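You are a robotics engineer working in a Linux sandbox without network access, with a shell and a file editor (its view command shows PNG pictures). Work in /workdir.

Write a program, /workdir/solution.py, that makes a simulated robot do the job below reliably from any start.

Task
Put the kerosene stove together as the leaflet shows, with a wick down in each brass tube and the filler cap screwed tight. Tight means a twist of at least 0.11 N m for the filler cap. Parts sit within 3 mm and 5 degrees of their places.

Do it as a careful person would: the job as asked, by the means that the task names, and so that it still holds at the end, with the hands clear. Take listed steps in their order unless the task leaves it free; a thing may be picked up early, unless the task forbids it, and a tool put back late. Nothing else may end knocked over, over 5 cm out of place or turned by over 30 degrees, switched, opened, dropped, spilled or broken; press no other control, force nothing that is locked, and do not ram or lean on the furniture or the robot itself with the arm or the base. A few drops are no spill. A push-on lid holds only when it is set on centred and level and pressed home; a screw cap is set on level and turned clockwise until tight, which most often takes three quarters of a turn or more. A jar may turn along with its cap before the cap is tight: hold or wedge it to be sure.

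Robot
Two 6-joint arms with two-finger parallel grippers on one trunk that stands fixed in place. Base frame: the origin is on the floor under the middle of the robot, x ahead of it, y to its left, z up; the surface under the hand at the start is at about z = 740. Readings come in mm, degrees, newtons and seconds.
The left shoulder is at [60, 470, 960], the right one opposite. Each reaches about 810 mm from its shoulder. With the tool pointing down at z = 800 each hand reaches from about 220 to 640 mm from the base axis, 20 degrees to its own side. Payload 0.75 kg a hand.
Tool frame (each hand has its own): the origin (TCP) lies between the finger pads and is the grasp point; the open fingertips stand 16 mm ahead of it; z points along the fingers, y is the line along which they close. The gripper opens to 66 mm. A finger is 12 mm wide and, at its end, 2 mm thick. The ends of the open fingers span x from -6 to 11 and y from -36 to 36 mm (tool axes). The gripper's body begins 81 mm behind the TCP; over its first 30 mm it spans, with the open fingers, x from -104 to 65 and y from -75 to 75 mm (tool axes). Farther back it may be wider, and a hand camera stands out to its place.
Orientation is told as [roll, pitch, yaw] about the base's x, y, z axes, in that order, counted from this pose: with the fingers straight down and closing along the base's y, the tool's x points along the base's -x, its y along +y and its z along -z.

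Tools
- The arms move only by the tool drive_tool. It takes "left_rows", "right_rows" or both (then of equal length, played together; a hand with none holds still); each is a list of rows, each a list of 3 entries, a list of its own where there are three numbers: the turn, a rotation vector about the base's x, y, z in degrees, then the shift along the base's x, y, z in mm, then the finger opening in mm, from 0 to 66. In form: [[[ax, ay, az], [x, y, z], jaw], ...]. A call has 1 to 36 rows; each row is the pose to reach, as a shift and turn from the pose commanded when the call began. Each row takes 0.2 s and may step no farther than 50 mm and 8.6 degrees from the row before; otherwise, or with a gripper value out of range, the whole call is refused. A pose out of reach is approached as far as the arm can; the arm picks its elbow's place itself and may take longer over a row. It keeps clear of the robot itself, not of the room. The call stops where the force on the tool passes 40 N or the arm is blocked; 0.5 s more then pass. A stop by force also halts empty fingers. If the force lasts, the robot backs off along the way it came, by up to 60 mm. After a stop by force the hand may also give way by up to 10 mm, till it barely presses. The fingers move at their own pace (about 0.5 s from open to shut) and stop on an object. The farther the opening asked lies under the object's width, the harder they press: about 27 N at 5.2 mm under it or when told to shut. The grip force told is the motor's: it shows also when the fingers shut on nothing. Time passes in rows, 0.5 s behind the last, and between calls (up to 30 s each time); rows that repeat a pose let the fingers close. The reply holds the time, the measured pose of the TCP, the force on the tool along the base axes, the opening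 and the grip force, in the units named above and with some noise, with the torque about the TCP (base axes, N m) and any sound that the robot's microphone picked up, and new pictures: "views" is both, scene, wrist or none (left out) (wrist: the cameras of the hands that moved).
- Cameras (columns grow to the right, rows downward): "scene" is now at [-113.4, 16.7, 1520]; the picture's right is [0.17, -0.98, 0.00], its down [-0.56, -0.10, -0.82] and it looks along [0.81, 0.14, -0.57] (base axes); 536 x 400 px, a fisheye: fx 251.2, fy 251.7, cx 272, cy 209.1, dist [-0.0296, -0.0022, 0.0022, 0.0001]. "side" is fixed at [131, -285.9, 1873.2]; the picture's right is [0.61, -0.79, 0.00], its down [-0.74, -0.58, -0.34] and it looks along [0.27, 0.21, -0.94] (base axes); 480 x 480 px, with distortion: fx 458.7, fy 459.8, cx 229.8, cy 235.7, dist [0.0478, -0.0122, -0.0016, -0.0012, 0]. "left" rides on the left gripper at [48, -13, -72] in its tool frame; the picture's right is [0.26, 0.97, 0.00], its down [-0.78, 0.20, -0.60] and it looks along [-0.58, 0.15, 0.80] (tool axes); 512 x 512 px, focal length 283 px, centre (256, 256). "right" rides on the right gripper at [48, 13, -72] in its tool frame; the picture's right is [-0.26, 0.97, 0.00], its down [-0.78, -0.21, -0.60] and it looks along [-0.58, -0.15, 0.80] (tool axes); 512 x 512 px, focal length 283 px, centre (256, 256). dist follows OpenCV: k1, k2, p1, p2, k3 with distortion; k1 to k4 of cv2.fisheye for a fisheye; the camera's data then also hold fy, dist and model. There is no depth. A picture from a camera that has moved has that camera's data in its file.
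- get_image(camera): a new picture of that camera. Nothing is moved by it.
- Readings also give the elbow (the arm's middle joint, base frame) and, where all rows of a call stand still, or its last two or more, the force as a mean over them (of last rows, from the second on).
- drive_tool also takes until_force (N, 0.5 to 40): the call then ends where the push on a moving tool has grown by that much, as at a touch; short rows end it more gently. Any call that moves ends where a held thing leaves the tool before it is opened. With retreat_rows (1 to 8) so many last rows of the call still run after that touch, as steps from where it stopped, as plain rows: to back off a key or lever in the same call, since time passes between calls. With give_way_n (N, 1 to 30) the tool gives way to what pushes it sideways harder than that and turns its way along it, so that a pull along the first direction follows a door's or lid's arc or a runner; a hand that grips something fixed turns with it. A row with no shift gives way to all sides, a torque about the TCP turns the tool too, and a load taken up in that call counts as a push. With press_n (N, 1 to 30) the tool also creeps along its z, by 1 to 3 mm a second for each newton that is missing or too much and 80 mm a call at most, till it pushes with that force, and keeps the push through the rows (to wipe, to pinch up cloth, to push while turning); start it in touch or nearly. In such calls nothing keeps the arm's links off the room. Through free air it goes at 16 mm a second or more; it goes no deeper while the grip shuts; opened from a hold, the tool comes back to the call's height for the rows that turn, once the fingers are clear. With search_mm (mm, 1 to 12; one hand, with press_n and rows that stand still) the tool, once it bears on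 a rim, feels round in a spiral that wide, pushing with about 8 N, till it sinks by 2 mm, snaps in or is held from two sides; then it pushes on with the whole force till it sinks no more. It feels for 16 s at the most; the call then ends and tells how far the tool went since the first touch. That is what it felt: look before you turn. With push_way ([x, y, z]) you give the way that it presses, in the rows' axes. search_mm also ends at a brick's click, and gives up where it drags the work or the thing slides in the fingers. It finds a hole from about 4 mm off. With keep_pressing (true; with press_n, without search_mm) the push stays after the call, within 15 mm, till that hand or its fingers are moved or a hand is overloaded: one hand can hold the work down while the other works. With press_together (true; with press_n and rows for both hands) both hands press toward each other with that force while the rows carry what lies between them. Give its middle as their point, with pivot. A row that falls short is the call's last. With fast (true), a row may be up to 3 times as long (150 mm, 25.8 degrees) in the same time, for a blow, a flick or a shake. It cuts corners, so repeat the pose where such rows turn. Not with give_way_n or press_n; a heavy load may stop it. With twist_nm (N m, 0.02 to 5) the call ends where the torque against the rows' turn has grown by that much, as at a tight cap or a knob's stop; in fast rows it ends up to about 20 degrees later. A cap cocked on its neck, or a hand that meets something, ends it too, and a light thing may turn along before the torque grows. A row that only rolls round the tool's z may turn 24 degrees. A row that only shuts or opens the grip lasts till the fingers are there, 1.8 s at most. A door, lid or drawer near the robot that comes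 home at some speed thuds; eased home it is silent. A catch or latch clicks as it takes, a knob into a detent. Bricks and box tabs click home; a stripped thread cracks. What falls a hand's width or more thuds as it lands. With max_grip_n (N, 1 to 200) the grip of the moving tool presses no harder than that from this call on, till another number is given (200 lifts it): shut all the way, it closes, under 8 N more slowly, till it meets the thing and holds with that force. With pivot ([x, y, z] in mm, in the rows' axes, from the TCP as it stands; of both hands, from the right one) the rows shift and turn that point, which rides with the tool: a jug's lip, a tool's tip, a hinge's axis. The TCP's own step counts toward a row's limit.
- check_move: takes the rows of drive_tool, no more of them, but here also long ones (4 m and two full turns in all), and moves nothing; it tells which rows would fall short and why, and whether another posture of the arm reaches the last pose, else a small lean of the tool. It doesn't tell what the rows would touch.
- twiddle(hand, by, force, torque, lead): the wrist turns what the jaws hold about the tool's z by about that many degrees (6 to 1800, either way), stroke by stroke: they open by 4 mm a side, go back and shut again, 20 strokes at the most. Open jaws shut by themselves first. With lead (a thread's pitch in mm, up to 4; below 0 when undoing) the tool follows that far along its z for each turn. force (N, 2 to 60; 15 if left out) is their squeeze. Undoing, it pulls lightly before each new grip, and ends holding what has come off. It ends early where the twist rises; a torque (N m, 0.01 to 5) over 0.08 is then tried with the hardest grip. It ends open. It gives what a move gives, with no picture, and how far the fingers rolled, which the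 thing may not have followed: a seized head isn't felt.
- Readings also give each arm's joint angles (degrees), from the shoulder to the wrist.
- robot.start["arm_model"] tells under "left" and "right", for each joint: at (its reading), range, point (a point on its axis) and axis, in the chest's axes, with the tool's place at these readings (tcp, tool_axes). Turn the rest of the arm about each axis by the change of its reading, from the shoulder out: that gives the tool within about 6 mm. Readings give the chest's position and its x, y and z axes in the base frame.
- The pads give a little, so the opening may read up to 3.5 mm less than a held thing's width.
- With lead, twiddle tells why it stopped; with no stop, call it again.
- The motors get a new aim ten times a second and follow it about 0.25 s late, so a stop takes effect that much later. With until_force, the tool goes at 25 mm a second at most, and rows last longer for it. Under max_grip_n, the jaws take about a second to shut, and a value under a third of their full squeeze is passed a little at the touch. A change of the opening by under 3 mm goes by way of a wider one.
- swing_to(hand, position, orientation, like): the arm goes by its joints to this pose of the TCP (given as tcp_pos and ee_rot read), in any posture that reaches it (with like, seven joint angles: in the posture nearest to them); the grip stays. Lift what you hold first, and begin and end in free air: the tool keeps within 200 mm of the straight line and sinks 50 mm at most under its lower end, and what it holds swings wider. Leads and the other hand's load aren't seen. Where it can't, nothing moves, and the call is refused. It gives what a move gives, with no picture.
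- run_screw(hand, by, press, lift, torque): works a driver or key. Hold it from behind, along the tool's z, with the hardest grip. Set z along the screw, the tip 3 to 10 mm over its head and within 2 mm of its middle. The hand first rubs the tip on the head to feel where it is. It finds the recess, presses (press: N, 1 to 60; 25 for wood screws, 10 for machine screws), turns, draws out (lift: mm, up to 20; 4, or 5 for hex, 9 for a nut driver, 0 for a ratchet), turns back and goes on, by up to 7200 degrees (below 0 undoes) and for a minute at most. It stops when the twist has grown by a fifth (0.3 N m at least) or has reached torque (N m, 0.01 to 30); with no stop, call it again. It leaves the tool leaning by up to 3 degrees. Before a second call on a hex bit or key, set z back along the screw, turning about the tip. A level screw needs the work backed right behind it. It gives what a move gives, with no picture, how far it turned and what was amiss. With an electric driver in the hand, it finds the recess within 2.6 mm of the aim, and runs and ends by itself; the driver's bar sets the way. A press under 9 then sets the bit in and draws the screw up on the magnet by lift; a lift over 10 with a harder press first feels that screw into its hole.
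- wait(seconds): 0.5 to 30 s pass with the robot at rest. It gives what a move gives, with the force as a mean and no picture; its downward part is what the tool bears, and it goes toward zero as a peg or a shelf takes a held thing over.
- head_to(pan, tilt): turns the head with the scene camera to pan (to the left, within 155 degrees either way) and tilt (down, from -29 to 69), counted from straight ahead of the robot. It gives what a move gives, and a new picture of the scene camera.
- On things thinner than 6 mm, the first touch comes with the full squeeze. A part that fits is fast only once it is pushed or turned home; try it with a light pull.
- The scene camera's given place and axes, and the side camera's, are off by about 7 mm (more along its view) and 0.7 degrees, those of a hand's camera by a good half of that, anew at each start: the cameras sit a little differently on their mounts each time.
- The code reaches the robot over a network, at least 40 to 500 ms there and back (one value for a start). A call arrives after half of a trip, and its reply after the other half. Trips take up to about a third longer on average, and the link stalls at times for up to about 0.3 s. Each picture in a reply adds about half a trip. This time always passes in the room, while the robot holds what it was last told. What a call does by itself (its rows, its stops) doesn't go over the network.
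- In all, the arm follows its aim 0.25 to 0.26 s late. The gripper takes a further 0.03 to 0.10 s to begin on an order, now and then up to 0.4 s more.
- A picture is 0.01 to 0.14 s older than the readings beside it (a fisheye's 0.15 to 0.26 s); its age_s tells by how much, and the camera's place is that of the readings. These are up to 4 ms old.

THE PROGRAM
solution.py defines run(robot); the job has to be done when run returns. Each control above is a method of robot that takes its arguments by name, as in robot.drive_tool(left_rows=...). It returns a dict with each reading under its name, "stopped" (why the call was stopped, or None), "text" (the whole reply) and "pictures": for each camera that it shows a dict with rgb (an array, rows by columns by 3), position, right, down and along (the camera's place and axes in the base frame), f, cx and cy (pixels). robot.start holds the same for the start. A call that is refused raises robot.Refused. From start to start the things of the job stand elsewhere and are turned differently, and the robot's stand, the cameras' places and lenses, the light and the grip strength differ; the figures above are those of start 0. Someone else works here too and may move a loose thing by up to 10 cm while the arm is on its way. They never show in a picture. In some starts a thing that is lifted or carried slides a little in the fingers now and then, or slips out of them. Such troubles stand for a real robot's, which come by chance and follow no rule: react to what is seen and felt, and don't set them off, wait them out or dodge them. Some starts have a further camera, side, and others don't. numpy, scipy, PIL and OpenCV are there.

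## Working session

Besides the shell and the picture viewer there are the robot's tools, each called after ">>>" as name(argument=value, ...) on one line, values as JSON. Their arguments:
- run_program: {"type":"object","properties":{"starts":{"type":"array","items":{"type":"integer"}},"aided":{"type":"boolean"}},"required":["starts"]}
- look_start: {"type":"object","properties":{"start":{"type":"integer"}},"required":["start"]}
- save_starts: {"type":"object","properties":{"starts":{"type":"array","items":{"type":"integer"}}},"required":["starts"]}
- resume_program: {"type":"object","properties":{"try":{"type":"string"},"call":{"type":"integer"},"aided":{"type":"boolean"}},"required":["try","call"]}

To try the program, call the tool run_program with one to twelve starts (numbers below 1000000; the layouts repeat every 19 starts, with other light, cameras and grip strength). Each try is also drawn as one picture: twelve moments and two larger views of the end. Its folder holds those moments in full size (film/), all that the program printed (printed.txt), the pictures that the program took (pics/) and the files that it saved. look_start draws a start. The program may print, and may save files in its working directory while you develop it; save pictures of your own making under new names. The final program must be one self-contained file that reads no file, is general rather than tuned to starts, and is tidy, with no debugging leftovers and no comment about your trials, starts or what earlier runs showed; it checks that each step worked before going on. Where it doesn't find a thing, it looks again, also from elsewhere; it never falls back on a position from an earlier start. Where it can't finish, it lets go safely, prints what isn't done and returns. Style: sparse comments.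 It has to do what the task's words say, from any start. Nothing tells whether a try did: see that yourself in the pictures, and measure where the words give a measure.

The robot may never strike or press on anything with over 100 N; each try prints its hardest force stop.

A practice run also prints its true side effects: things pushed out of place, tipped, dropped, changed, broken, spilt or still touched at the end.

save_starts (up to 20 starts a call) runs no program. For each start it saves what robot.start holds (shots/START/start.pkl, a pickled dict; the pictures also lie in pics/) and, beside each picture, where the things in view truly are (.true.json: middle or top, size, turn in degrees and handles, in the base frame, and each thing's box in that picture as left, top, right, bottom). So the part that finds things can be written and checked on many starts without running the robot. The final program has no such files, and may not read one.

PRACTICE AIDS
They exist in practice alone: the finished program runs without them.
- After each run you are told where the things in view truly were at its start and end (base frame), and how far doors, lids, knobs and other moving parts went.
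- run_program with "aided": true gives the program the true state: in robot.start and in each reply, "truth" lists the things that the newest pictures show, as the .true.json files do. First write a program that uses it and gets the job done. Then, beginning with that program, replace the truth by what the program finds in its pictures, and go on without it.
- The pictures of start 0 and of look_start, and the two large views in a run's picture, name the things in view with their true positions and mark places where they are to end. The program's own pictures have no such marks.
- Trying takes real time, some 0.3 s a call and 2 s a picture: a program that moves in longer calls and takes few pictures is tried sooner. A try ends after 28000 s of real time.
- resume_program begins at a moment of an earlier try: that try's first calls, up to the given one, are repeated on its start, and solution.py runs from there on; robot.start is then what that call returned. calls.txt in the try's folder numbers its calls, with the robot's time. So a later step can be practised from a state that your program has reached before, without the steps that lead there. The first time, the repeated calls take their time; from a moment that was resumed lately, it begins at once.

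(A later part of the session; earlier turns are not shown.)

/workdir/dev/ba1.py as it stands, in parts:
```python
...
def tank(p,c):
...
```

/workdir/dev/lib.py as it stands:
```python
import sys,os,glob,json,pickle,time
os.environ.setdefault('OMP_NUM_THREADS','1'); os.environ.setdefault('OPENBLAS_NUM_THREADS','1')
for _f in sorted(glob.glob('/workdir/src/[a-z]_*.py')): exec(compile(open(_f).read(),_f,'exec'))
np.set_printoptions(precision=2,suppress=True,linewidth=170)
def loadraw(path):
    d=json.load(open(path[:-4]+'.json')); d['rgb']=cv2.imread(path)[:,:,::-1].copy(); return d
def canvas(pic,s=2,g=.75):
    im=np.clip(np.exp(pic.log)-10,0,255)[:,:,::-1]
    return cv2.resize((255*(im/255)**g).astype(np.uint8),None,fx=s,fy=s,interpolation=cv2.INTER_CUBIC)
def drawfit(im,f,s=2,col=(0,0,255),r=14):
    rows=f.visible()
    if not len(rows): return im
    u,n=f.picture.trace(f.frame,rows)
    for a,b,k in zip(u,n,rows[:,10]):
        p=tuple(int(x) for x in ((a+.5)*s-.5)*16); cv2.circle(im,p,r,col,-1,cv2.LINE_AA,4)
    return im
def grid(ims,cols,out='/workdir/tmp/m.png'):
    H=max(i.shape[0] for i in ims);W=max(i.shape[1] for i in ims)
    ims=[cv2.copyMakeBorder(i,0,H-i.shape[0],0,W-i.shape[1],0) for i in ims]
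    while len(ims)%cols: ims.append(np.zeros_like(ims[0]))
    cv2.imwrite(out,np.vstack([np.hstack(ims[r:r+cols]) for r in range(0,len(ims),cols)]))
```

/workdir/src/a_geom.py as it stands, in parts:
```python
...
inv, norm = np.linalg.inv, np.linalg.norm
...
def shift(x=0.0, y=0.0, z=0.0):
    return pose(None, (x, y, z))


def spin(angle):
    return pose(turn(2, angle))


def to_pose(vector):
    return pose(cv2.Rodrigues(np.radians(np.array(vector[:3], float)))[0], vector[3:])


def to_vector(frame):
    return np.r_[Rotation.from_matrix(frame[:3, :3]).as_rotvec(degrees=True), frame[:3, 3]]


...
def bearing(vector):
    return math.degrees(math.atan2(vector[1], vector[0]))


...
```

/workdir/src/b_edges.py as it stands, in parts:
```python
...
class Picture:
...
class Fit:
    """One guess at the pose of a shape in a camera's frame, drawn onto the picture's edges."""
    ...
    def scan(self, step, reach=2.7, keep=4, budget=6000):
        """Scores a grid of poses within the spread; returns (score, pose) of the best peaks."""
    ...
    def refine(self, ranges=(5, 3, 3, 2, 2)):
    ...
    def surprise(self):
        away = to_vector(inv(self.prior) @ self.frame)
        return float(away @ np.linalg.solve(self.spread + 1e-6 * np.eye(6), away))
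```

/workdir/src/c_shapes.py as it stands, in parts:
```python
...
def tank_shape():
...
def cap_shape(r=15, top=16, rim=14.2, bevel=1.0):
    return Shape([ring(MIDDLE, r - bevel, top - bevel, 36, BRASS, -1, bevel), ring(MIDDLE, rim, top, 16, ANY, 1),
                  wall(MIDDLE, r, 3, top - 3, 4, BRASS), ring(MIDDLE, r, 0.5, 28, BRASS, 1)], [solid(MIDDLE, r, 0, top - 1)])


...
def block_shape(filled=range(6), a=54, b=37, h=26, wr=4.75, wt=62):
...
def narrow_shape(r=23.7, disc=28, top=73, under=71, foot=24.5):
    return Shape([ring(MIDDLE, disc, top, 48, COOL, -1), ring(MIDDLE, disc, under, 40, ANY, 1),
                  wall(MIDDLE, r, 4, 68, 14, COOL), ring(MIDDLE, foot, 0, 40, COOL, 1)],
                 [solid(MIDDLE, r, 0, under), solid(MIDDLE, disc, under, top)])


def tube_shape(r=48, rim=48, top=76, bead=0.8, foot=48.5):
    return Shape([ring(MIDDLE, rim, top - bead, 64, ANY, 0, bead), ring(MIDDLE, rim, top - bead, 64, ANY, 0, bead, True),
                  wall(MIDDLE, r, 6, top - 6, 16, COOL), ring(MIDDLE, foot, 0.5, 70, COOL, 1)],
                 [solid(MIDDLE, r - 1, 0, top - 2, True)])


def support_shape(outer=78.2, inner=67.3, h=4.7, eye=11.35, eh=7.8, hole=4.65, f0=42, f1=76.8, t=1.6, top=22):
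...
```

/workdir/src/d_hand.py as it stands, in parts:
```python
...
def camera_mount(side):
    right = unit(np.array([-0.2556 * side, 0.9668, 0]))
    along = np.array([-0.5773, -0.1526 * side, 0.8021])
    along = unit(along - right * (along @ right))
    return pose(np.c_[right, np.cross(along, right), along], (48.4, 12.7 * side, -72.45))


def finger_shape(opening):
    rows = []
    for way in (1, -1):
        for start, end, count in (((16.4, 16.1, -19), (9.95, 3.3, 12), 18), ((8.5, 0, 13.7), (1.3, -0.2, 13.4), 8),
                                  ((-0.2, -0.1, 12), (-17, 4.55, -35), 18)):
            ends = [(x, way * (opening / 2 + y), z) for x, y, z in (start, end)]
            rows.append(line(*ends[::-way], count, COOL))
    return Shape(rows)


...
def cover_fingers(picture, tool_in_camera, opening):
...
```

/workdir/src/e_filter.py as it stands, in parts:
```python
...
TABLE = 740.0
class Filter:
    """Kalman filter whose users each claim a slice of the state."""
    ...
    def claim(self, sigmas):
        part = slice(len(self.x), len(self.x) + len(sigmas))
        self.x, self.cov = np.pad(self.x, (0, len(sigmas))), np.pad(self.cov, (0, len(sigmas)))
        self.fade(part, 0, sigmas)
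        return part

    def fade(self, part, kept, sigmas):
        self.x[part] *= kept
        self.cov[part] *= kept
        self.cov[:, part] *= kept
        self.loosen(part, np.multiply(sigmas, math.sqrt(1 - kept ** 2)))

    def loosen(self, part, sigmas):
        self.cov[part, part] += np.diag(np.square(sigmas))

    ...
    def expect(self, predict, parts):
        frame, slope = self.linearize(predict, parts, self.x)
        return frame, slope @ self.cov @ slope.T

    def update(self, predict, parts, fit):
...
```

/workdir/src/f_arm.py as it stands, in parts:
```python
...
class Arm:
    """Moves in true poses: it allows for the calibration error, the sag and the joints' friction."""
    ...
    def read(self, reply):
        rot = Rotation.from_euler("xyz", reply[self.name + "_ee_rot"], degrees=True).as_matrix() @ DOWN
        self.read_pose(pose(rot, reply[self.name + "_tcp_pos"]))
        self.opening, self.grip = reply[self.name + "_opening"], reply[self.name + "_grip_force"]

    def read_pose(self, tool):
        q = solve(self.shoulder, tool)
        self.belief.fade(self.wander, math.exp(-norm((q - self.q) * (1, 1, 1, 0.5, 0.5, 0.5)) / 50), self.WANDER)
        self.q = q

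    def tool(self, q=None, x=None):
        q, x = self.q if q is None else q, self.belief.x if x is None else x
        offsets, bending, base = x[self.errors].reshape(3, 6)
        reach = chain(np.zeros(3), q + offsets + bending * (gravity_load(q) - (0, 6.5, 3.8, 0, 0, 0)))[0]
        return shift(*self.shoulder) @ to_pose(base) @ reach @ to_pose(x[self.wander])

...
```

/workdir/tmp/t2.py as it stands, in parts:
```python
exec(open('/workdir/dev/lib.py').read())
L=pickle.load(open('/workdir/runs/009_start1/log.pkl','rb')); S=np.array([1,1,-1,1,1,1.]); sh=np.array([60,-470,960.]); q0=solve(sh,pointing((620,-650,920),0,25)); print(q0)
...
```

>>> run_program(starts=[2,4,7,10,13,16], aided=true)

```text
start 2: the program ran to its end; ended at 141 s after 65 calls; force stops 0; side effects: none; picture: runs/011_start2/film.png
truly, at the start (base frame, mm): stove tank middle [498.0, -13.0, 841.0], turned 176.0 degrees; stove wick middle [325.0, 280.0, 774.0], turned -116.0 degrees; stove wick middle [309.0, 248.0, 774.0], turned -116.0 degrees; stove wick middle [294.0, 215.0, 774.0], turned -116.0 degrees; stove wick middle [361.0, 262.0, 774.0], turned -116.0 degrees; stove wick middle [345.0, 230.0, 774.0], turned -116.0 degrees; stove wick middle [330.0, 198.0, 774.0], turned -116.0 degrees; narrow pierced sleeve middle [286.0, 95.0, 776.0], turned -83.0 degrees; wide pierced sleeve middle [378.0, 500.0, 778.0], turned -42.0 degrees; heat shield middle [500.0, 252.0, 786.0], turned 64.0 degrees; pan support middle [446.0, -248.0, 751.0], turned 85.0 degrees; filler cap middle [302.0, 366.0, 748.0], turned 76.0 degrees; wick block middle [327.0, 239.0, 753.0], turned -116.0 degrees; tube cap middle [344.0, 636.0, 755.0], turned -90.0 degrees; steaming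 tube middle [455.0, 710.0, 802.0], turned -90.0 degrees; steaming tube middle [560.0, 680.0, 802.0], turned -90.0 degrees
truly, at the end (base frame, mm): stove tank middle [498.0, -13.0, 841.0], turned 176.0 degrees; stove wick middle [325.0, 280.0, 774.0], turned -116.0 degrees; stove wick middle [309.0, 248.0, 774.0], turned -116.0 degrees; stove wick middle [294.0, 215.0, 774.0], turned -116.0 degrees; stove wick middle [361.0, 262.0, 774.0], turned -116.0 degrees; stove wick middle [345.0, 230.0, 774.0], turned -116.0 degrees; stove wick middle [330.0, 198.0, 774.0], turned -116.0 degrees; narrow pierced sleeve middle [286.0, 95.0, 776.0], turned -83.0 degrees; wide pierced sleeve middle [378.0, 500.0, 778.0], turned -42.0 degrees; heat shield middle [500.0, 252.0, 786.0], turned 64.0 degrees; pan support middle [446.0, -248.0, 751.0], turned 85.0 degrees; filler cap middle [302.0, 366.0, 748.0], turned 76.0 degrees; tube cap middle [344.0, 636.0, 755.0], turned -90.0 degrees; steaming tube middle [455.0, 710.0, 802.0], turned -90.0 degrees; tube cap middle [332.0, 728.0, 755.0], turned -90.0 degrees; steaming tube middle [560.0, 680.0, 802.0], turned -90.0 degrees

start 4: the program ran to its end; ended at 139 s after 65 calls; force stops 0; side effects: none; picture: runs/011_start4/film.png
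truly, at the start (base frame, mm): stove tank middle [524.0, -48.0, 841.0], turned 165.0 degrees; stove wick middle [352.0, 218.0, 774.0], turned -95.0 degrees; stove wick middle [349.0, 182.0, 774.0], turned -95.0 degrees; stove wick middle [346.0, 146.0, 774.0], turned -95.0 degrees; stove wick middle [392.0, 215.0, 774.0], turned -95.0 degrees; stove wick middle [389.0, 179.0, 774.0], turned -95.0 degrees; stove wick middle [386.0, 143.0, 774.0], turned -95.0 degrees; narrow pierced sleeve middle [361.0, -284.0, 776.0], turned -171.0 degrees; wide pierced sleeve middle [554.0, 428.0, 778.0], turned -7.0 degrees; heat shield middle [543.0, 221.0, 786.0], turned 123.0 degrees; pan support middle [534.0, -336.0, 751.0], turned 158.0 degrees; filler cap middle [323.0, -157.0, 748.0], turned 21.0 degrees; wick block middle [369.0, 180.0, 753.0], turned -95.0 degrees; tube cap middle [394.0, 536.0, 755.0], turned -90.0 degrees
truly, at the end (base frame, mm): stove tank middle [524.0, -48.0, 841.0], turned 165.0 degrees; stove wick middle [352.0, 218.0, 774.0], turned -95.0 degrees; stove wick middle [349.0, 182.0, 774.0], turned -95.0 degrees; stove wick middle [346.0, 146.0, 774.0], turned -95.0 degrees; stove wick middle [392.0, 215.0, 774.0], turned -95.0 degrees; stove wick middle [389.0, 179.0, 774.0], turned -95.0 degrees; stove wick middle [386.0, 143.0, 774.0], turned -95.0 degrees; narrow pierced sleeve middle [361.0, -284.0, 776.0], turned -171.0 degrees; wide pierced sleeve middle [554.0, 428.0, 778.0], turned -7.0 degrees; heat shield middle [543.0, 221.0, 786.0], turned 123.0 degrees; pan support middle [534.0, -336.0, 751.0], turned 158.0 degrees; filler cap middle [323.0, -157.0, 748.0], turned 21.0 degrees; tube cap middle [394.0, 536.0, 755.0], turned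 -90.0 degrees; steaming tube middle [505.0, 610.0, 802.0], turned -90.0 degrees; tube cap middle [382.0, 628.0, 755.0], turned -90.0 degrees; tube cap middle [370.0, 720.0, 755.0], turned -90.0 degrees

start 7: the program ran to its end; ended at 130 s after 65 calls; force stops 0; side effects: none; picture: runs/011_start7/film.png
truly, at the start (base frame, mm): stove tank middle [542.0, -93.0, 841.0], turned -84.0 degrees; stove wick middle [451.0, 235.0, 774.0], turned -117.0 degrees; stove wick middle [435.0, 203.0, 774.0], turned -117.0 degrees; stove wick middle [418.0, 171.0, 774.0], turned -117.0 degrees; stove wick middle [487.0, 217.0, 774.0], turned -117.0 degrees; stove wick middle [470.0, 185.0, 774.0], turned -117.0 degrees; stove wick middle [454.0, 153.0, 774.0], turned -117.0 degrees; narrow pierced sleeve middle [355.0, 40.0, 776.0], turned -27.0 degrees; wide pierced sleeve middle [635.0, 262.0, 778.0], turned 12.0 degrees; heat shield middle [610.0, 125.0, 786.0], turned -90.0 degrees; pan support middle [540.0, -354.0, 751.0], turned 18.0 degrees; filler cap middle [368.0, -210.0, 748.0], turned 116.0 degrees; wick block middle [452.0, 194.0, 753.0], turned -117.0 degrees
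truly, at the end (base frame, mm): stove tank middle [542.0, -93.0, 841.0], turned -84.0 degrees; stove wick middle [451.0, 235.0, 774.0], turned -117.0 degrees; stove wick middle [435.0, 203.0, 774.0], turned -117.0 degrees; stove wick middle [418.0, 171.0, 774.0], turned -117.0 degrees; stove wick middle [487.0, 217.0, 774.0], turned -117.0 degrees; stove wick middle [470.0, 185.0, 774.0], turned -117.0 degrees; stove wick middle [454.0, 153.0, 774.0], turned -117.0 degrees; narrow pierced sleeve middle [355.0, 40.0, 776.0], turned -27.0 degrees; wide pierced sleeve middle [635.0, 262.0, 778.0], turned 12.0 degrees; heat shield middle [610.0, 125.0, 786.0], turned -90.0 degrees; pan support middle [540.0, -354.0, 751.0], turned 18.0 degrees; filler cap middle [368.0, -210.0, 748.0], turned 116.0 degrees; steaming tube middle [505.0, 560.0, 802.0], turned -90.0 degrees; tube cap middle [394.0, 486.0, 755.0], turned -90.0 degrees; tube cap middle [382.0, 578.0, 755.0], turned -90.0 degrees; tube cap middle [370.0, 670.0, 755.0], turned -90.0 degrees

start 10: the program ran to its end; ended at 135 s after 65 calls; force stops 0; side effects: none; picture: runs/011_start10/film.png
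truly, at the start (base frame, mm): stove tank middle [525.0, -80.0, 841.0], turned -90.0 degrees; stove wick middle [349.0, 178.0, 774.0], turned -89.0 degrees; stove wick middle [350.0, 142.0, 774.0], turned -89.0 degrees; stove wick middle [350.0, 106.0, 774.0], turned -89.0 degrees; stove wick middle [389.0, 178.0, 774.0], turned -89.0 degrees; stove wick middle [390.0, 142.0, 774.0], turned -89.0 degrees; stove wick middle [390.0, 106.0, 774.0], turned -89.0 degrees; narrow pierced sleeve middle [323.0, -315.0, 776.0], turned 147.0 degrees; wide pierced sleeve middle [404.0, 299.0, 778.0], turned 52.0 degrees; heat shield middle [610.0, 125.0, 786.0], turned -90.0 degrees; pan support middle [488.0, -349.0, 751.0], turned -172.0 degrees; filler cap middle [463.0, 104.0, 748.0], turned 120.0 degrees; wick block middle [370.0, 142.0, 753.0], turned -89.0 degrees; tube cap middle [394.0, 486.0, 755.0], turned -90.0 degrees
truly, at the end (base frame, mm): stove tank middle [571.0, -117.0, 841.0], turned -89.0 degrees; stove wick middle [349.0, 178.0, 774.0], turned -89.0 degrees; stove wick middle [350.0, 142.0, 774.0], turned -89.0 degrees; stove wick middle [350.0, 106.0, 774.0], turned -89.0 degrees; stove wick middle [389.0, 178.0, 774.0], turned -89.0 degrees; stove wick middle [390.0, 142.0, 774.0], turned -89.0 degrees; stove wick middle [390.0, 106.0, 774.0], turned -89.0 degrees; narrow pierced sleeve middle [323.0, -315.0, 776.0], turned 147.0 degrees; wide pierced sleeve middle [404.0, 299.0, 778.0], turned 52.0 degrees; heat shield middle [610.0, 125.0, 786.0], turned -90.0 degrees; pan support middle [488.0, -349.0, 751.0], turned -172.0 degrees; filler cap middle [463.0, 104.0, 748.0], turned 120.0 degrees; tube cap middle [394.0, 486.0, 755.0], turned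 -90.0 degrees; tube cap middle [382.0, 578.0, 755.0], turned -90.0 degrees; steaming tube middle [505.0, 560.0, 802.0], turned -90.0 degrees; tube cap middle [370.0, 670.0, 755.0], turned -90.0 degrees

start 13: the program ran to its end; ended at 144 s after 65 calls; force stops 0; side effects: none; picture: runs/011_start13/film.png
truly, at the start (base frame, mm): stove tank middle [567.0, -18.0, 841.0], turned -93.0 degrees; stove wick middle [460.0, 269.0, 774.0], turned -127.0 degrees; stove wick middle [439.0, 240.0, 774.0], turned -127.0 degrees; stove wick middle [417.0, 211.0, 774.0], turned -127.0 degrees; stove wick middle [492.0, 245.0, 774.0], turned -127.0 degrees; stove wick middle [471.0, 216.0, 774.0], turned -127.0 degrees; stove wick middle [449.0, 187.0, 774.0], turned -127.0 degrees; narrow pierced sleeve middle [370.0, -254.0, 776.0], turned 67.0 degrees; wide pierced sleeve middle [469.0, 380.0, 778.0], turned -127.0 degrees; heat shield middle [619.0, 201.0, 786.0], turned 61.0 degrees; pan support middle [610.0, -278.0, 751.0], turned 10.0 degrees; filler cap middle [369.0, -19.0, 748.0], turned -100.0 degrees; wick block middle [455.0, 228.0, 753.0], turned -127.0 degrees; tube cap middle [444.0, 536.0, 755.0], turned -90.0 degrees
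truly, at the end (base frame, mm): stove tank middle [567.0, -18.0, 841.0], turned -93.0 degrees; stove wick middle [460.0, 269.0, 774.0], turned -127.0 degrees; stove wick middle [439.0, 240.0, 774.0], turned -127.0 degrees; stove wick middle [417.0, 211.0, 774.0], turned -127.0 degrees; stove wick middle [492.0, 245.0, 774.0], turned -127.0 degrees; stove wick middle [471.0, 216.0, 774.0], turned -127.0 degrees; stove wick middle [449.0, 187.0, 774.0], turned -127.0 degrees; narrow pierced sleeve middle [370.0, -254.0, 776.0], turned 67.0 degrees; wide pierced sleeve middle [469.0, 380.0, 778.0], turned -127.0 degrees; heat shield middle [619.0, 201.0, 786.0], turned 61.0 degrees; pan support middle [610.0, -278.0, 751.0], turned 10.0 degrees; filler cap middle [369.0, -19.0, 748.0], turned -100.0 degrees; tube cap middle [444.0, 536.0, 755.0], turned -90.0 degrees; tube cap middle [432.0, 628.0, 755.0], turned -90.0 degrees; steaming tube middle [555.0, 610.0, 802.0], turned -90.0 degrees; tube cap middle [420.0, 720.0, 755.0], turned -90.0 degrees

start 16: the program ran to its end; ended at 143 s after 65 calls; force stops 0; side effects: none; picture: runs/011_start16/film.png
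truly, at the start (base frame, mm): stove tank middle [478.0, -130.0, 841.0], turned 89.0 degrees; stove wick middle [282.0, 109.0, 774.0], turned -91.0 degrees; stove wick middle [281.0, 73.0, 774.0], turned -91.0 degrees; stove wick middle [281.0, 37.0, 774.0], turned -91.0 degrees; stove wick middle [322.0, 108.0, 774.0], turned -91.0 degrees; stove wick middle [321.0, 72.0, 774.0], turned -91.0 degrees; stove wick middle [321.0, 36.0, 774.0], turned -91.0 degrees; narrow pierced sleeve middle [310.0, -130.0, 776.0], turned -107.0 degrees; wide pierced sleeve middle [448.0, 253.0, 778.0], turned -72.0 degrees; heat shield middle [658.0, 183.0, 786.0], turned -90.0 degrees; pan support middle [479.0, -390.0, 751.0], turned -135.0 degrees; filler cap middle [451.0, 33.0, 748.0], turned -158.0 degrees; wick block middle [301.0, 73.0, 753.0], turned -91.0 degrees; tube cap middle [344.0, 436.0, 755.0], turned -90.0 degrees; steaming tube middle [455.0, 510.0, 802.0], turned -90.0 degrees
truly, at the end (base frame, mm): stove tank middle [478.0, -130.0, 841.0], turned 89.0 degrees; stove wick middle [282.0, 109.0, 774.0], turned -91.0 degrees; stove wick middle [281.0, 73.0, 774.0], turned -91.0 degrees; stove wick middle [281.0, 37.0, 774.0], turned -91.0 degrees; stove wick middle [322.0, 108.0, 774.0], turned -91.0 degrees; stove wick middle [321.0, 72.0, 774.0], turned -91.0 degrees; stove wick middle [321.0, 36.0, 774.0], turned -91.0 degrees; narrow pierced sleeve middle [310.0, -130.0, 776.0], turned -107.0 degrees; wide pierced sleeve middle [448.0, 253.0, 778.0], turned -72.0 degrees; heat shield middle [658.0, 183.0, 786.0], turned -90.0 degrees; pan support middle [479.0, -390.0, 751.0], turned -135.0 degrees; filler cap middle [451.0, 33.0, 748.0], turned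 -158.0 degrees; steaming tube middle [455.0, 510.0, 802.0], turned -90.0 degrees; tube cap middle [332.0, 528.0, 755.0], turned -90.0 degrees; tube cap middle [344.0, 436.0, 755.0], turned -90.0 degrees; tube cap middle [320.0, 620.0, 755.0], turned -90.0 degrees
```

```bash
cd /workdir; ls runs; ls -la --time-style=full-iso runs/*/log.pkl | tail -6; nproc; uptime
```

```text
002_start16
003_start0
004_start0
005_start0
006_start0
008_start1
009_start1
010_start0
010_start1
011_start10
011_start13
011_start16
011_start2
011_start4
011_start7
-rw-r--r-- 1 agent agent 13269999 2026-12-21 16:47:04.479407188 +0000 runs/011_start10/log.pkl
-rw-r--r-- 1 agent agent 13270009 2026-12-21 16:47:09.035407345 +0000 runs/011_start13/log.pkl
-rw-r--r-- 1 agent agent 13269871 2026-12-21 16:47:10.623407400 +0000 runs/011_start16/log.pkl
-rw-r--r-- 1 agent agent 13269292 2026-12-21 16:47:26.259407939 +0000 runs/011_start2/log.pkl
-rw-r--r-- 1 agent agent 13269870 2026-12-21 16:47:05.655407228 +0000 runs/011_start4/log.pkl
-rw-r--r-- 1 agent agent 13269869 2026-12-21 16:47:16.047407587 +0000 runs/011_start7/log.pkl
2
 16:47:40 up 58 min,  0 users,  load average: 0.03, 0.07, 0.08
```

```bash
cd /workdir; cat > src/g_world.py <<'E'
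# ---------------------------------------------------------------- things and how they are seen

class Thing:
    """A rigid thing whose pose is kept relative to its carrier: the table, a hand or the tank."""

    def __init__(self, name, shape, belief, period=0, body=None):
        self.name, self.shape, self.belief, self.period = name, shape, belief, period
        self.body = shape.solids if body is None else body
        self.state = belief.claim([0] * 6)
        self.carrier, self.offset, self.known = None, np.eye(4), False

    @property
    def parts(self):
        return [self.state] + (self.carrier.parts if self.carrier else [])

    def local(self, x=None):
        return self.offset @ to_pose((self.belief.x if x is None else x)[self.state])

    def pose(self, x=None):
        if self.carrier is None:
            return self.local(x)
        return (self.carrier.tool(x=x) if isinstance(self.carrier, Arm) else self.carrier.pose(x)) @ self.local(x)

    @property
    def place(self):
        return self.pose()[:3, 3]

    def put(self, carrier, offset, sigmas):
        self.carrier, self.offset, self.known = carrier, offset, True
        self.belief.fade(self.state, 0, sigmas)

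    def stand(self, frame, doubt, turned=5):
        self.put(None, shift(frame[0, 3], frame[1, 3], TABLE) @ spin(bearing(frame[:3, 0])),
                 (0.02, 0.02, turned if self.period else 0.02, doubt, doubt, 0.1))

    def doubt(self, distance, angle=0.0):
        self.offset = self.local()
        self.belief.x[self.state] = 0
        self.belief.loosen(self.state, (0, 0, angle if self.period else 0, distance, distance, 0))


class View:
    """A picture together with the uncertain pose of the camera that took it."""

    def __init__(self, data, arm=None, error=None):
        self.picture, self.arm, self.error = Picture(data), arm, error
        if arm:
            arm.read_pose(self.picture.camera @ inv(camera_mount(arm.side)))
            self.whole = self.picture.free.copy()
            cover_fingers(self.picture, inv(arm.camera()), arm.opening)

    def camera(self, x):
        return self.arm.tool(x=x) @ self.arm.camera(x) if self.arm else self.picture.camera @ to_pose(x[self.error])

    def model(self, thing):
        """The thing's pose in the camera's frame as a function of the state, and the states that matter."""
        if self.arm and thing.carrier is self.arm:
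            return lambda x: inv(self.arm.camera(x)) @ thing.local(x), [self.arm.mount, thing.state]
        own = self.arm.parts if self.arm else [self.error]
        return lambda x: inv(self.camera(x)) @ thing.pose(x), own + thing.parts


class World:
    def __init__(self, robot):
        self.robot, self.belief = robot, Filter()
        self.arms = [Arm(robot, name, self.belief) for name in ("right", "left")]
        self.head_error = self.belief.claim([0.5, 0.5, 0.5, 4, 4, 7])
        self.tank = Thing("tank", tank_shape(), self.belief, 360)
        self.block = Thing("wick block", block_shape(), self.belief, 180)
        self.cap = Thing("filler cap", cap_shape(), self.belief)
        self.narrow = Thing("narrow sleeve", narrow_shape(), self.belief)
        self.wide = Thing("wide sleeve", wide_shape(), self.belief)
        self.shield = Thing("heat shield", shield_shape(), self.belief)
        self.support = Thing("pan support", support_shape(), self.belief, 120)
        self.things = [self.tank, self.shield, self.block, self.support, self.wide, self.narrow, self.cap]

    def screens(self, view, thing):
        back = view.camera(self.belief.x)
        return [(inv(other.pose()) @ back, other.shape.solids) for other in self.things
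                if other.known and other is not thing]

    def match(self, view, thing, step=2.5):
        """The best fit of a thing near where it is expected."""
        frame, spread = self.belief.expect(*view.model(thing))
        setup = (view.picture, thing.shape, frame, spread, thing.carrier is None or thing is self.tank,
                 self.screens(view, thing))
        fits = [Fit(*setup)]
        for _, peak in fits[0].scan(step):
            fits.append(Fit(*setup))
            fits[-1].frame = peak
        fits = [fit.refine((5, 3)) for fit in fits[-(len(fits) - 1):]]
        return max(fits, key=lambda fit: fit.score - 0.004 * fit.surprise()).refine((3, 2, 2))

    def sweep(self, view, thing, centre, extent, tile, step):
        """Likely poses of a thing on a stretch of the table, best first."""
        back, screens, peaks = inv(view.camera(self.belief.x)), self.screens(view, thing), []
        turns = np.arange(0, thing.period or 1, 10 if thing is not self.tank else 15)
        spread = np.diag([0, 0, 0, tile / 2, tile / 2, 0]) ** 2
        for x, y in itertools.product(*(np.arange(-(e // tile), e // tile + 1) * tile + c for c, e in zip(centre, extent))):
            frames = [back @ shift(x, y, TABLE) @ spin(angle) for angle in turns]
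            for frame in frames:
                fit = Fit(view.picture, thing.shape, frame, spread, True, screens)
                peaks += fit.scan(step, reach=1.2, keep=1)
        peaks.sort(key=lambda peak: -peak[0])
        return [(score, inv(back) @ frame) for score, frame in peaks]

    def calibrate_mount(self, view):
        arm, covered = view.arm, view.picture.free
        model = (lambda x: inv(arm.camera(x)), [arm.mount])
        view.picture.free = view.whole
        setup = (view.picture, finger_shape(arm.opening), *self.belief.expect(*model), True)
        fits = []
        for _, peak in Fit(*setup).scan(3, reach=3.3):
            fits.append(Fit(*setup))
            fits[-1].frame = peak
        fit = max((fit.refine((5, 5, 3, 2, 2)) for fit in fits), key=lambda fit: fit.score)
        if fit.score > 0.6:
            self.belief.update(*model, fit)
        view.picture.free = view.whole.copy()
        cover_fingers(view.picture, inv(arm.camera()), arm.opening)
        return fit


E
cat >> src/c_shapes.py <<'E'
def wide_shape():
    return tube_shape(47.8, 48, 76, 0.8, 48.5)


def shield_shape():
    return tube_shape(62.9, 63.2, 92, 0.8, 63.7)


E
cat >> dev/lib.py <<'E'
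NAMES={'stove tank':'tank','wick block':'block','filler cap':'cap','narrow pierced sleeve':'narrow','wide pierced sleeve':'wide','heat shield':'shield','pan support':'support'}
def truepose(t):
    k=NAMES[t['name']]; c=np.array(t['centre'],float); T=shift(c[0],c[1],740)
    if k=='tank': return T@spin(t['yaw']-90)
    if k=='support': return T@spin(t['yaw']-90)@shift(12.5*SUPS,0,0)
    return T@spin(t['yaw'])
SUPS=1
class FakeRobot:
    def __init__(s,n): s.start=pickle.load(open(f'/workdir/shots/{n%38}/start.pkl','rb'))
E
cat > tmp/t3.py <<'E'
exec(open('/workdir/dev/lib.py').read())
ims=[];ALL=[]
for run in sys.argv[1:]:
    L=pickle.load(open(f'/workdir/runs/{run}/log.pkl','rb')); W=World(FakeRobot(int(run.split('start')[1]))); A={a.name:a for a in W.arms}
    cur={}
    def settruth(tr):
        for t in tr:
            if t['name'] in NAMES:
                k=NAMES[t['name']]
                if k not in cur or norm(np.subtract(cur[k],t['centre']))>3: cur[k]=t['centre']; getattr(W,k).stand(truepose(t),.5 if k!='support' else 1,.5)
    for tag,c,p,op,tr in L:
        if tag=='over':
            f=W.calibrate_mount(View(p,A[c])); print(run,c,'mount',round(f.score,2),W.belief.x[A[c].mount])
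    for tag,c,p,op,tr in L:
        settruth(tr)
        if c=='scene' or tag=='over': continue
        t0=time.time(); v=View(p,A[c]); th=getattr(W,tag); f=W.match(v,th); d=to_vector(inv(f.prior)@f.frame)
        print(c,tag,'sc %.2f n %d sur %.1f'%(f.score,f.count,f.surprise()),d,'%.2fs'%(time.time()-t0))
        if f.score>.3: W.belief.update(*v.model(th),f)
        im=canvas(v.picture,1); im[v.picture.free==0]//=2; ims.append(drawfit(im,f,1,r=12)); ALL.append((run,c,tag,p,f.frame,f.score))
    for a in W.arms: print(W.belief.x[a.errors])
grid([i[:400] for i in ims[:12]],4); pickle.dump(ALL,open('/workdir/tmp/t3.pkl','wb'))
E
python3 tmp/t3.py 011_start2
```

```text
011_start2 left mount 0.33 [0. 0. 0. 0. 0. 0.]
011_start2 right mount 0.53 [0. 0. 0. 0. 0. 0.]
left tank sc 0.68 n 545 sur 2.6 [ 1.9   0.19  2.48  5.83 10.04  0.6 ] 0.24s
left tank sc 0.76 n 392 sur 2.8 [-0.16  0.26  0.04 -4.18 -0.67 -0.59] 0.13s
left tank sc 0.73 n 436 sur 3.3 [ 0.43  0.31  0.21 -0.55  4.09 -0.28] 0.12s
left tank sc 0.75 n 112 sur 0.5 [ 0.19  0.07  0.01 -0.6   0.74 -0.11] 0.11s
left block sc 0.80 n 151 sur 2.0 [ 0.03  0.04 -0.14 -0.74  0.98 -2.16] 0.11s
left cap sc 0.44 n 47 sur 0.5 [-0.03 -0.08  0.    0.82 -0.53  0.43] 0.06s
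left narrow sc 0.68 n 64 sur 3.9 [-0.09  0.21  0.13 -0.73 -0.13 -1.93] 0.07s
left wide sc 0.55 n 139 sur 4.2 [-0.31 -0.16 -0.16  1.84 -0.71 -2.6 ] 0.08s
left shield sc 0.79 n 87 sur 9.4 [-0.14  0.02 -0.08  0.63 -1.76 -2.36] 0.08s
right tank sc 0.70 n 528 sur 0.9 [-1.27  0.53  1.34 -3.37 -6.52  6.71] 0.30s
right tank sc 0.72 n 338 sur 5.3 [-0.15 -0.14 -0.51  0.43 -4.45 -1.44] 0.12s
right tank sc 0.75 n 410 sur 3.5 [-0.02  0.05  0.36 -2.35  2.39  0.08] 0.11s
right tank sc 0.73 n 137 sur 0.9 [ 0.08  0.21 -0.08 -1.81  0.4  -0.34] 0.09s
right support sc 0.58 n 174 sur 0.5 [-0.08  0.08  0.09  0.27 -0.87  0.29] 0.10s
[-0.27  0.45 -0.33  0.4   0.72  1.5   0.   -0.07 -0.02 -0.33 -0.18  0.    0.17  0.15 -0.01  0.11 -0.47 -1.11]
[-0.27 -0.6   0.83  0.73 -1.64  2.99  0.    0.06 -0.08  0.17 -0.02  0.    0.26 -0.02 -0.01 -2.28 -1.63  0.04]
```

View /workdir/tmp/m.png

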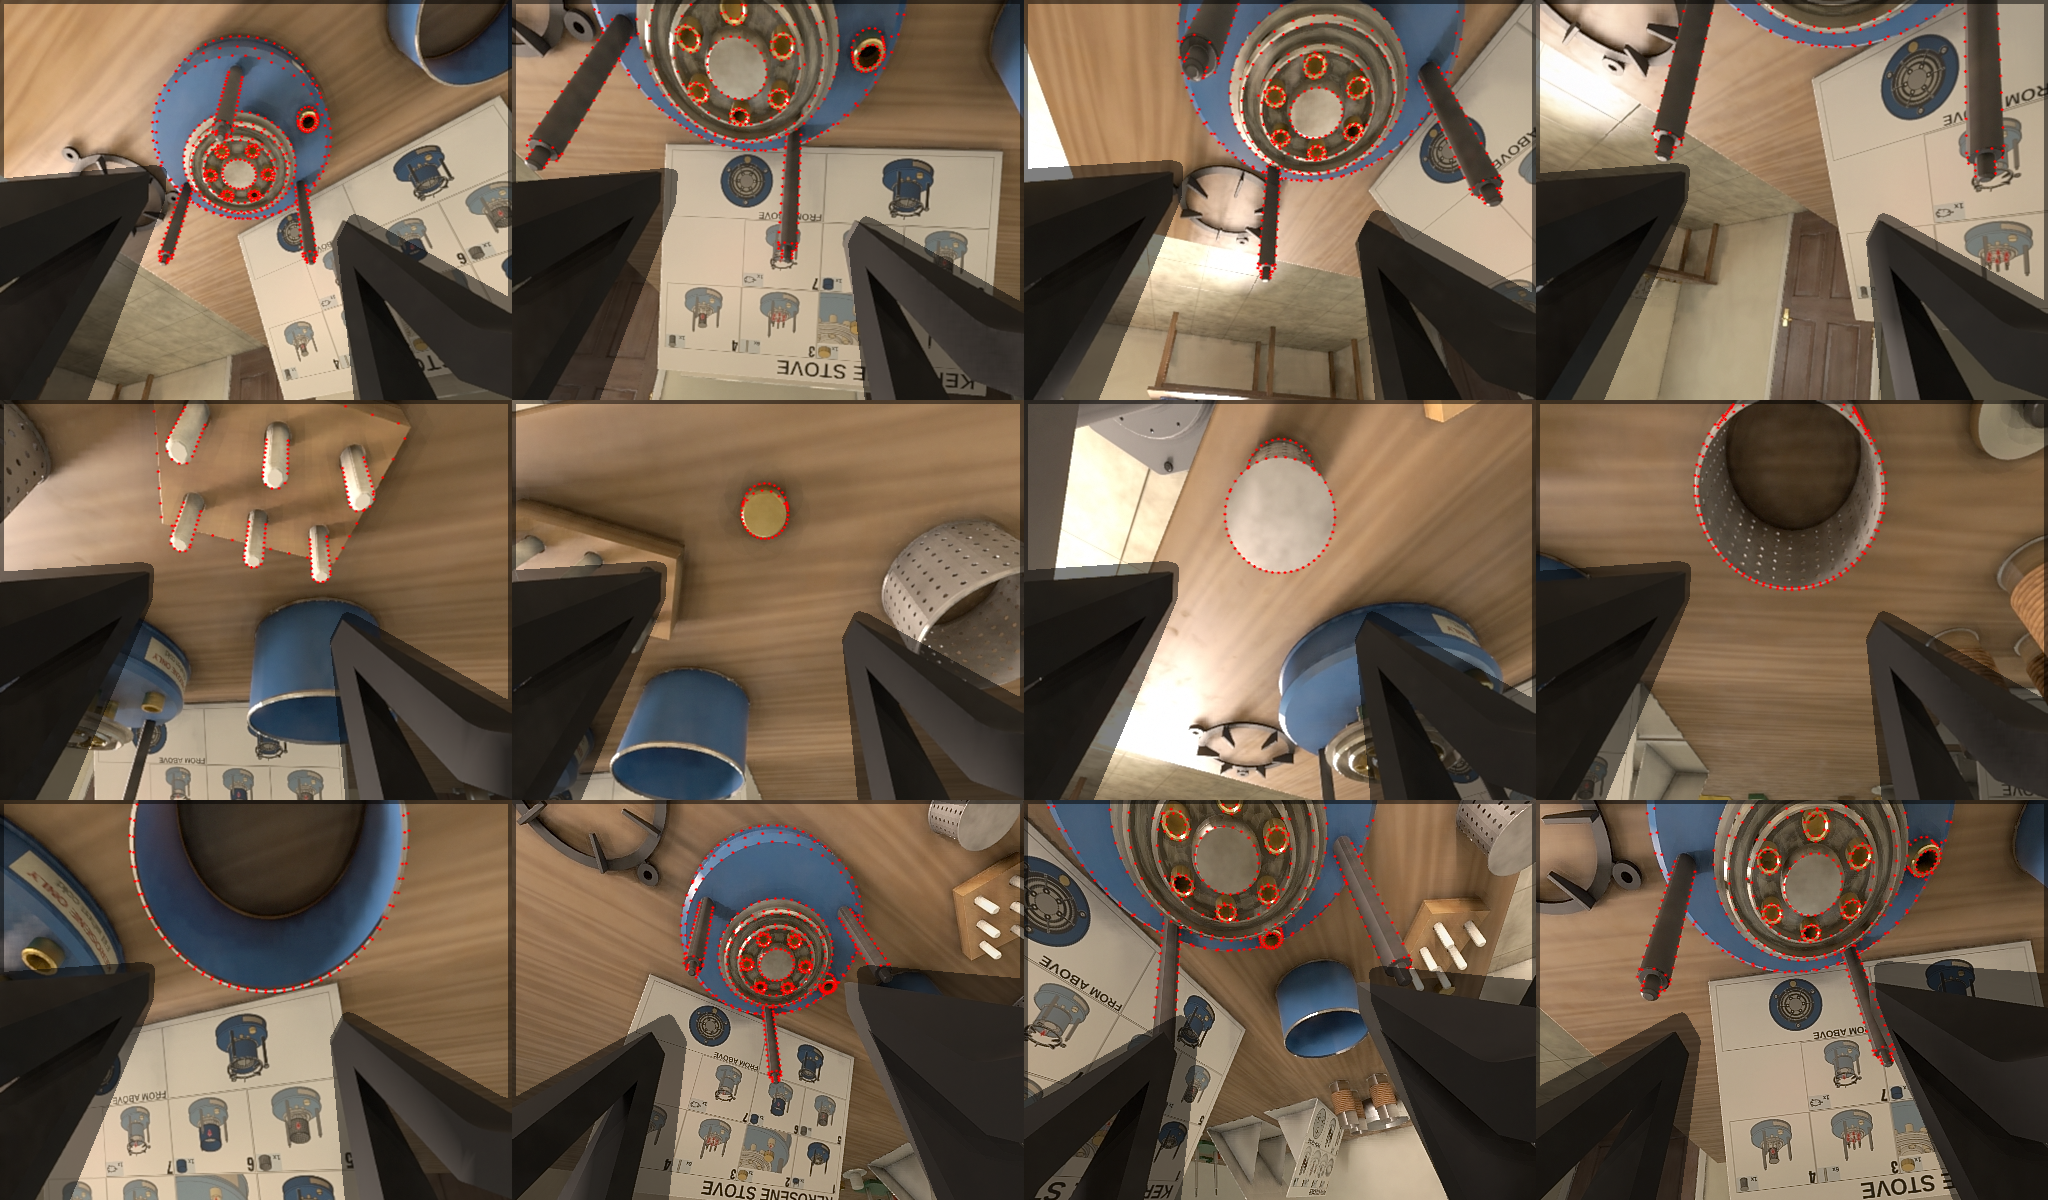

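```bash
cd /workdir; cat > tmp/t4.py <<'E'
exec(open('/workdir/dev/lib.py').read())
ims=[]
for run in sorted(glob.glob('/workdir/runs/011*')):
    L=pickle.load(open(f'{run}/log.pkl','rb')); 
    for c in('left','right'):
        o=[]
        for tag,cc,p,op,tr in L:
            if cc==c:
                W=World(FakeRobot(int(run.split('start')[1]))); A={a.name:a for a in W.arms}; v=View(p,A[c]); f=W.calibrate_mount(v); o.append('%.2f %s'%(f.score,to_vector(inv(camera_mount(A[c].side))@inv(f.frame))[3:].round(1)))
                if tag=='over': im=canvas(v.picture,1); im[v.picture.free==0]//=2; v.picture.free=v.whole; ims.append(drawfit(im,f,1,r=16)[100:])
        print(run[-7:],c,*o)
grid(ims[:8],4)
E
sed -i 's/ends\[::-way\]/ends[::way]/' src/d_hand.py; python3 tmp/t4.py
```

```text
start10 left 0.42 [-3.2 -3.  11.5] 0.60 [-2.4  3.5 -8.5] 0.58 [-1.9  3.3 -7.7] 0.47 [-1.6  3.3 -8.1] 0.62 [-1.9  3.4 -8.2] 0.44 [-1.6  3.6 -8.3] 0.68 [-1.8  3.3 -7.7] 0.48 [-1.9  3.3 -8.3] 0.65 [-2.   3.3 -7.8]
start10 right 0.51 [-0.7  0.6 -0.7] 0.57 [-0.6  0.5 -0.4] 0.49 [-0.6  0.5 -0.4] 0.55 [-0.8  0.7 -0.6] 0.66 [-0.6  0.2  0. ] 0.47 [-0.4  0.4  0.1] 0.48 [-0.9  0.2 -0.1]
start13 left 0.45 [ 3.2 -4.3 -0.5] 0.62 [ 2.5 -3.9 -1.7] 0.62 [ 2.8 -4.3 -0.6] 0.45 [ 3.  -3.8 -1. ] 0.58 [ 2.7 -4.1 -1.5] 0.54 [ 2.6 -4.2 -1.2] 0.61 [ 2.7 -4.  -1.4] 0.46 [ 2.4 -4.1 -1.2]
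start13 right 0.50 [-3.7  0.2  4.7] 0.39 [-3.4 -0.4  5.7] 0.50 [-3.4 -0.5  5.9] 0.45 [-3.9  0.2  4.9] 0.39 [-3.7 -0.1  5. ] 0.49 [-3.7 -0.2  5.1] 0.57 [-3.4 -0.7  6.1] 0.39 [-2.2  1.1  0.5]
start16 left 0.55 [ 2.4  1.5 -4.2] 0.50 [ 2.6  1.5 -5.1] 0.54 [ 2.3  1.4 -4.5] 0.55 [ 3.   2.  -6.5] 0.71 [ 2.4  1.4 -4.9] 0.39 [ 1.9  2.  -5.6] 0.78 [ 2.5  1.5 -5.1] 0.61 [ 2.   1.6 -5.9] 0.70 [ 2.4  1.5 -4.8]
start16 right 0.58 [ 2.8  3.1 -0.7] 0.58 [ 2.7  3.  -0.8] 0.45 [ 3.   2.5 -0.4] 0.43 [ 2.8  3.  -0.7] 0.54 [ 2.8  2.9 -0.6] 0.70 [3.4 2.5 0.4] 0.54 [3.4 2.2 0.7]
_start2 left 0.49 [3.9 0.1 0.7] 0.45 [ 4.  -0.2  1.2] 0.56 [ 3.8 -0.3  1.1] 0.47 [ 4.4 -0.   0.3] 0.49 [ 4.1 -0.  -0.3] 0.63 [ 4.2 -0.  -0. ] 0.40 [ 0.7 -2.8 10.3] 0.65 [ 3.9 -0.  -0.2] 0.38 [ 0.6 -5.4 13.1] 0.52 [ 3.7  0.3 -0.6]
_start2 right 0.71 [ 5.7 -3.9  1.3] 0.49 [ 5.6 -3.9  1.5] 0.51 [ 5.5 -3.7  1.2] 0.58 [ 5.5 -3.8  1.2] 0.60 [ 5.5 -3.8  1.3] 0.49 [ 6.2 -3.2 -0.5]
_start4 left 0.39 [-0.7  0.3 -0.8] 0.47 [-0.7  0.7 -2.3] 0.66 [-0.9  0.4 -1.2] 0.47 [-0.5  1.1 -2.1] 0.41 [-0.6  1.  -2.7] 0.68 [-0.9  0.7 -2. ] 0.70 [-0.8  0.9 -2.5] 0.57 [-1.   0.7 -2.1]
_start4 right 0.65 [  0.6  -5.3 -12.4] 0.51 [  0.2  -5.6 -12.1] 0.62 [  1.2  -6.  -10.1] 0.64 [ 0.1 -6.4 -9.5] 0.59 [  0.3  -5.7 -11.8] 0.62 [ 0.7 -6.1 -9.9] 0.76 [  0.2  -6.1 -10.2] 0.52 [  0.7  -5.9 -11.6]
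_start7 left 0.47 [-4.7 -2.2 13.7] 0.47 [-1.1  2.8 -0.4] 0.50 [-1.2  2.6  1.1] 0.40 [-1.   3.5 -0.4] 0.45 [-1.1  3.2 -0.8] 0.39 [-1.   2.8  0.9] 0.62 [-1.8  3.1 -0.4] 0.60 [-1.6  3.3 -0.6] 0.60 [-1.4  2.9  0.1]
_start7 right 0.42 [-0.7 -2.2 -9.8] 0.55 [-1.  -2.3 -9.4] 0.43 [-2.9 -4.6 -1.2] 0.52 [-1.1 -2.3 -9.4] 0.69 [-0.7 -2.7 -9.1] 0.51 [-0.5 -3.2 -7.5] 0.40 [-2.7 -5.2 -0.1]
```

View /workdir/tmp/m.png

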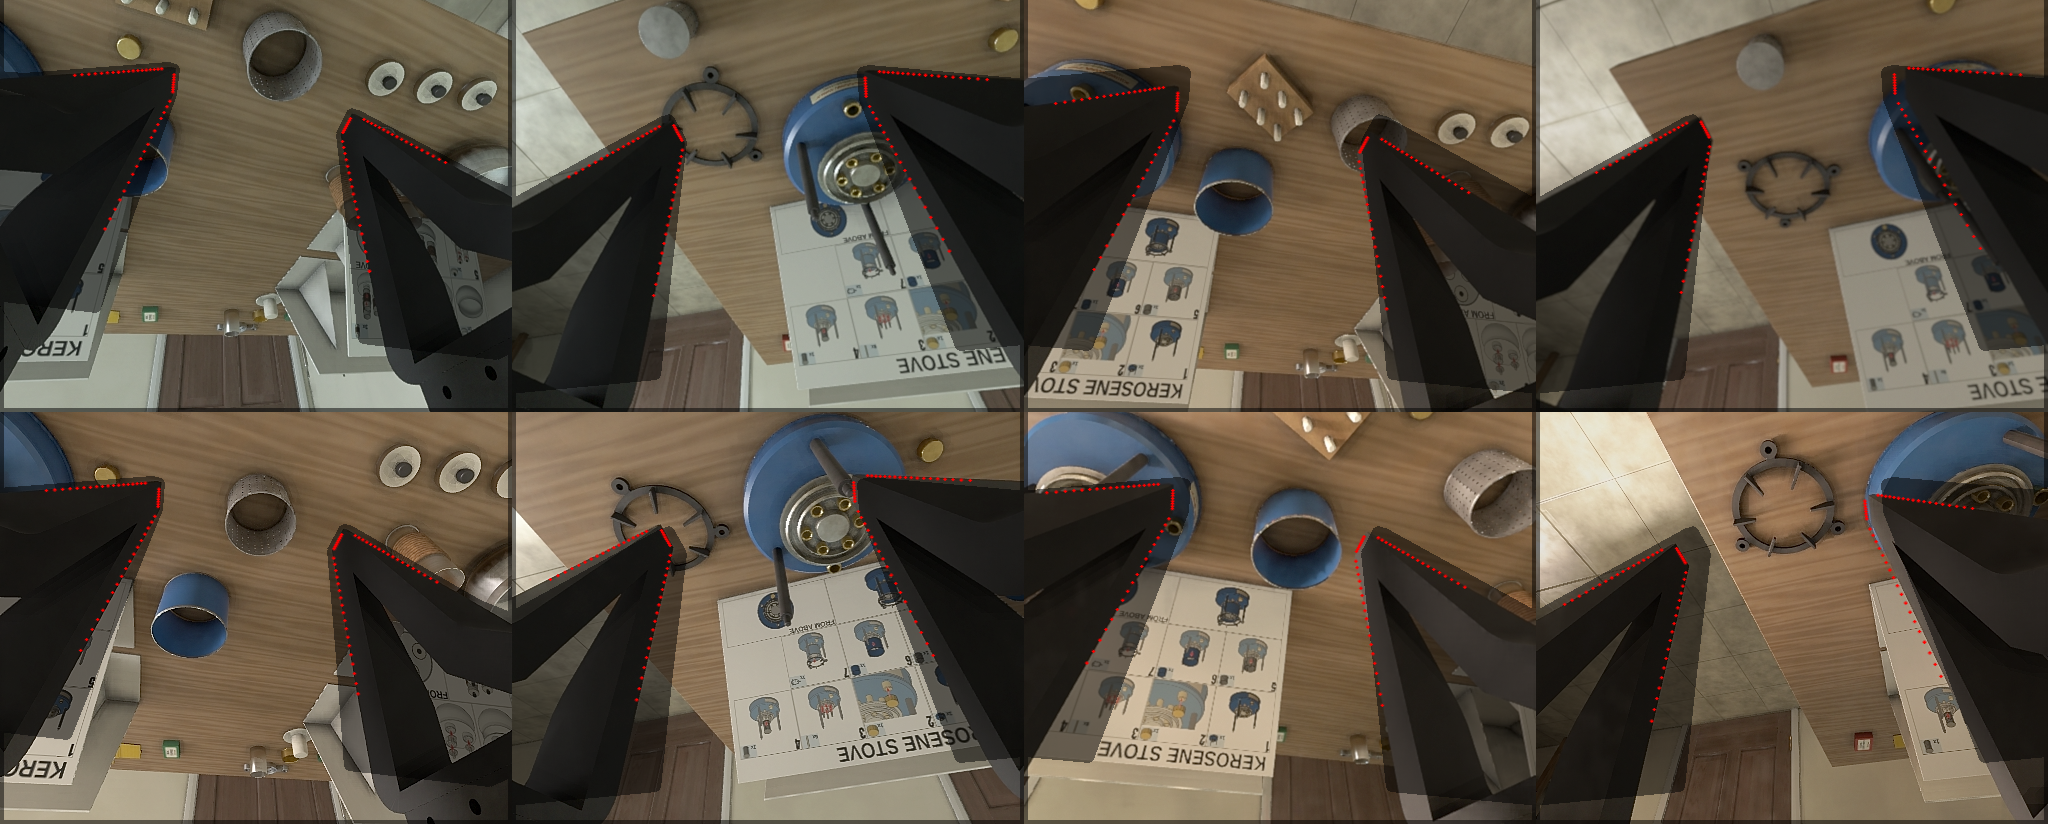

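```bash
cd /workdir; cat > tmp/t5.py <<'E'
exec(open('/workdir/dev/lib.py').read())
P='/workdir/runs/003_start0/pics/'
def crop(n,x,y,w,s): return cv2.resize((255*(cv2.imread(P+n)[y:y+w,x:x+w]/255)**.7).astype(np.uint8),None,fx=s,fy=s,interpolation=cv2.INTER_CUBIC)
grid([crop('054_left.png',170,160,210,3),crop('063_left.png',155,155,210,3),crop('045_right.png',200,190,126,5),crop('077_left.png',220,220,70,9),crop('070_left.png',170,190,210,3),crop('036_right.png',130,90,210,3)],3)
E
python3 tmp/t5.py
```

```text
(no output)
```

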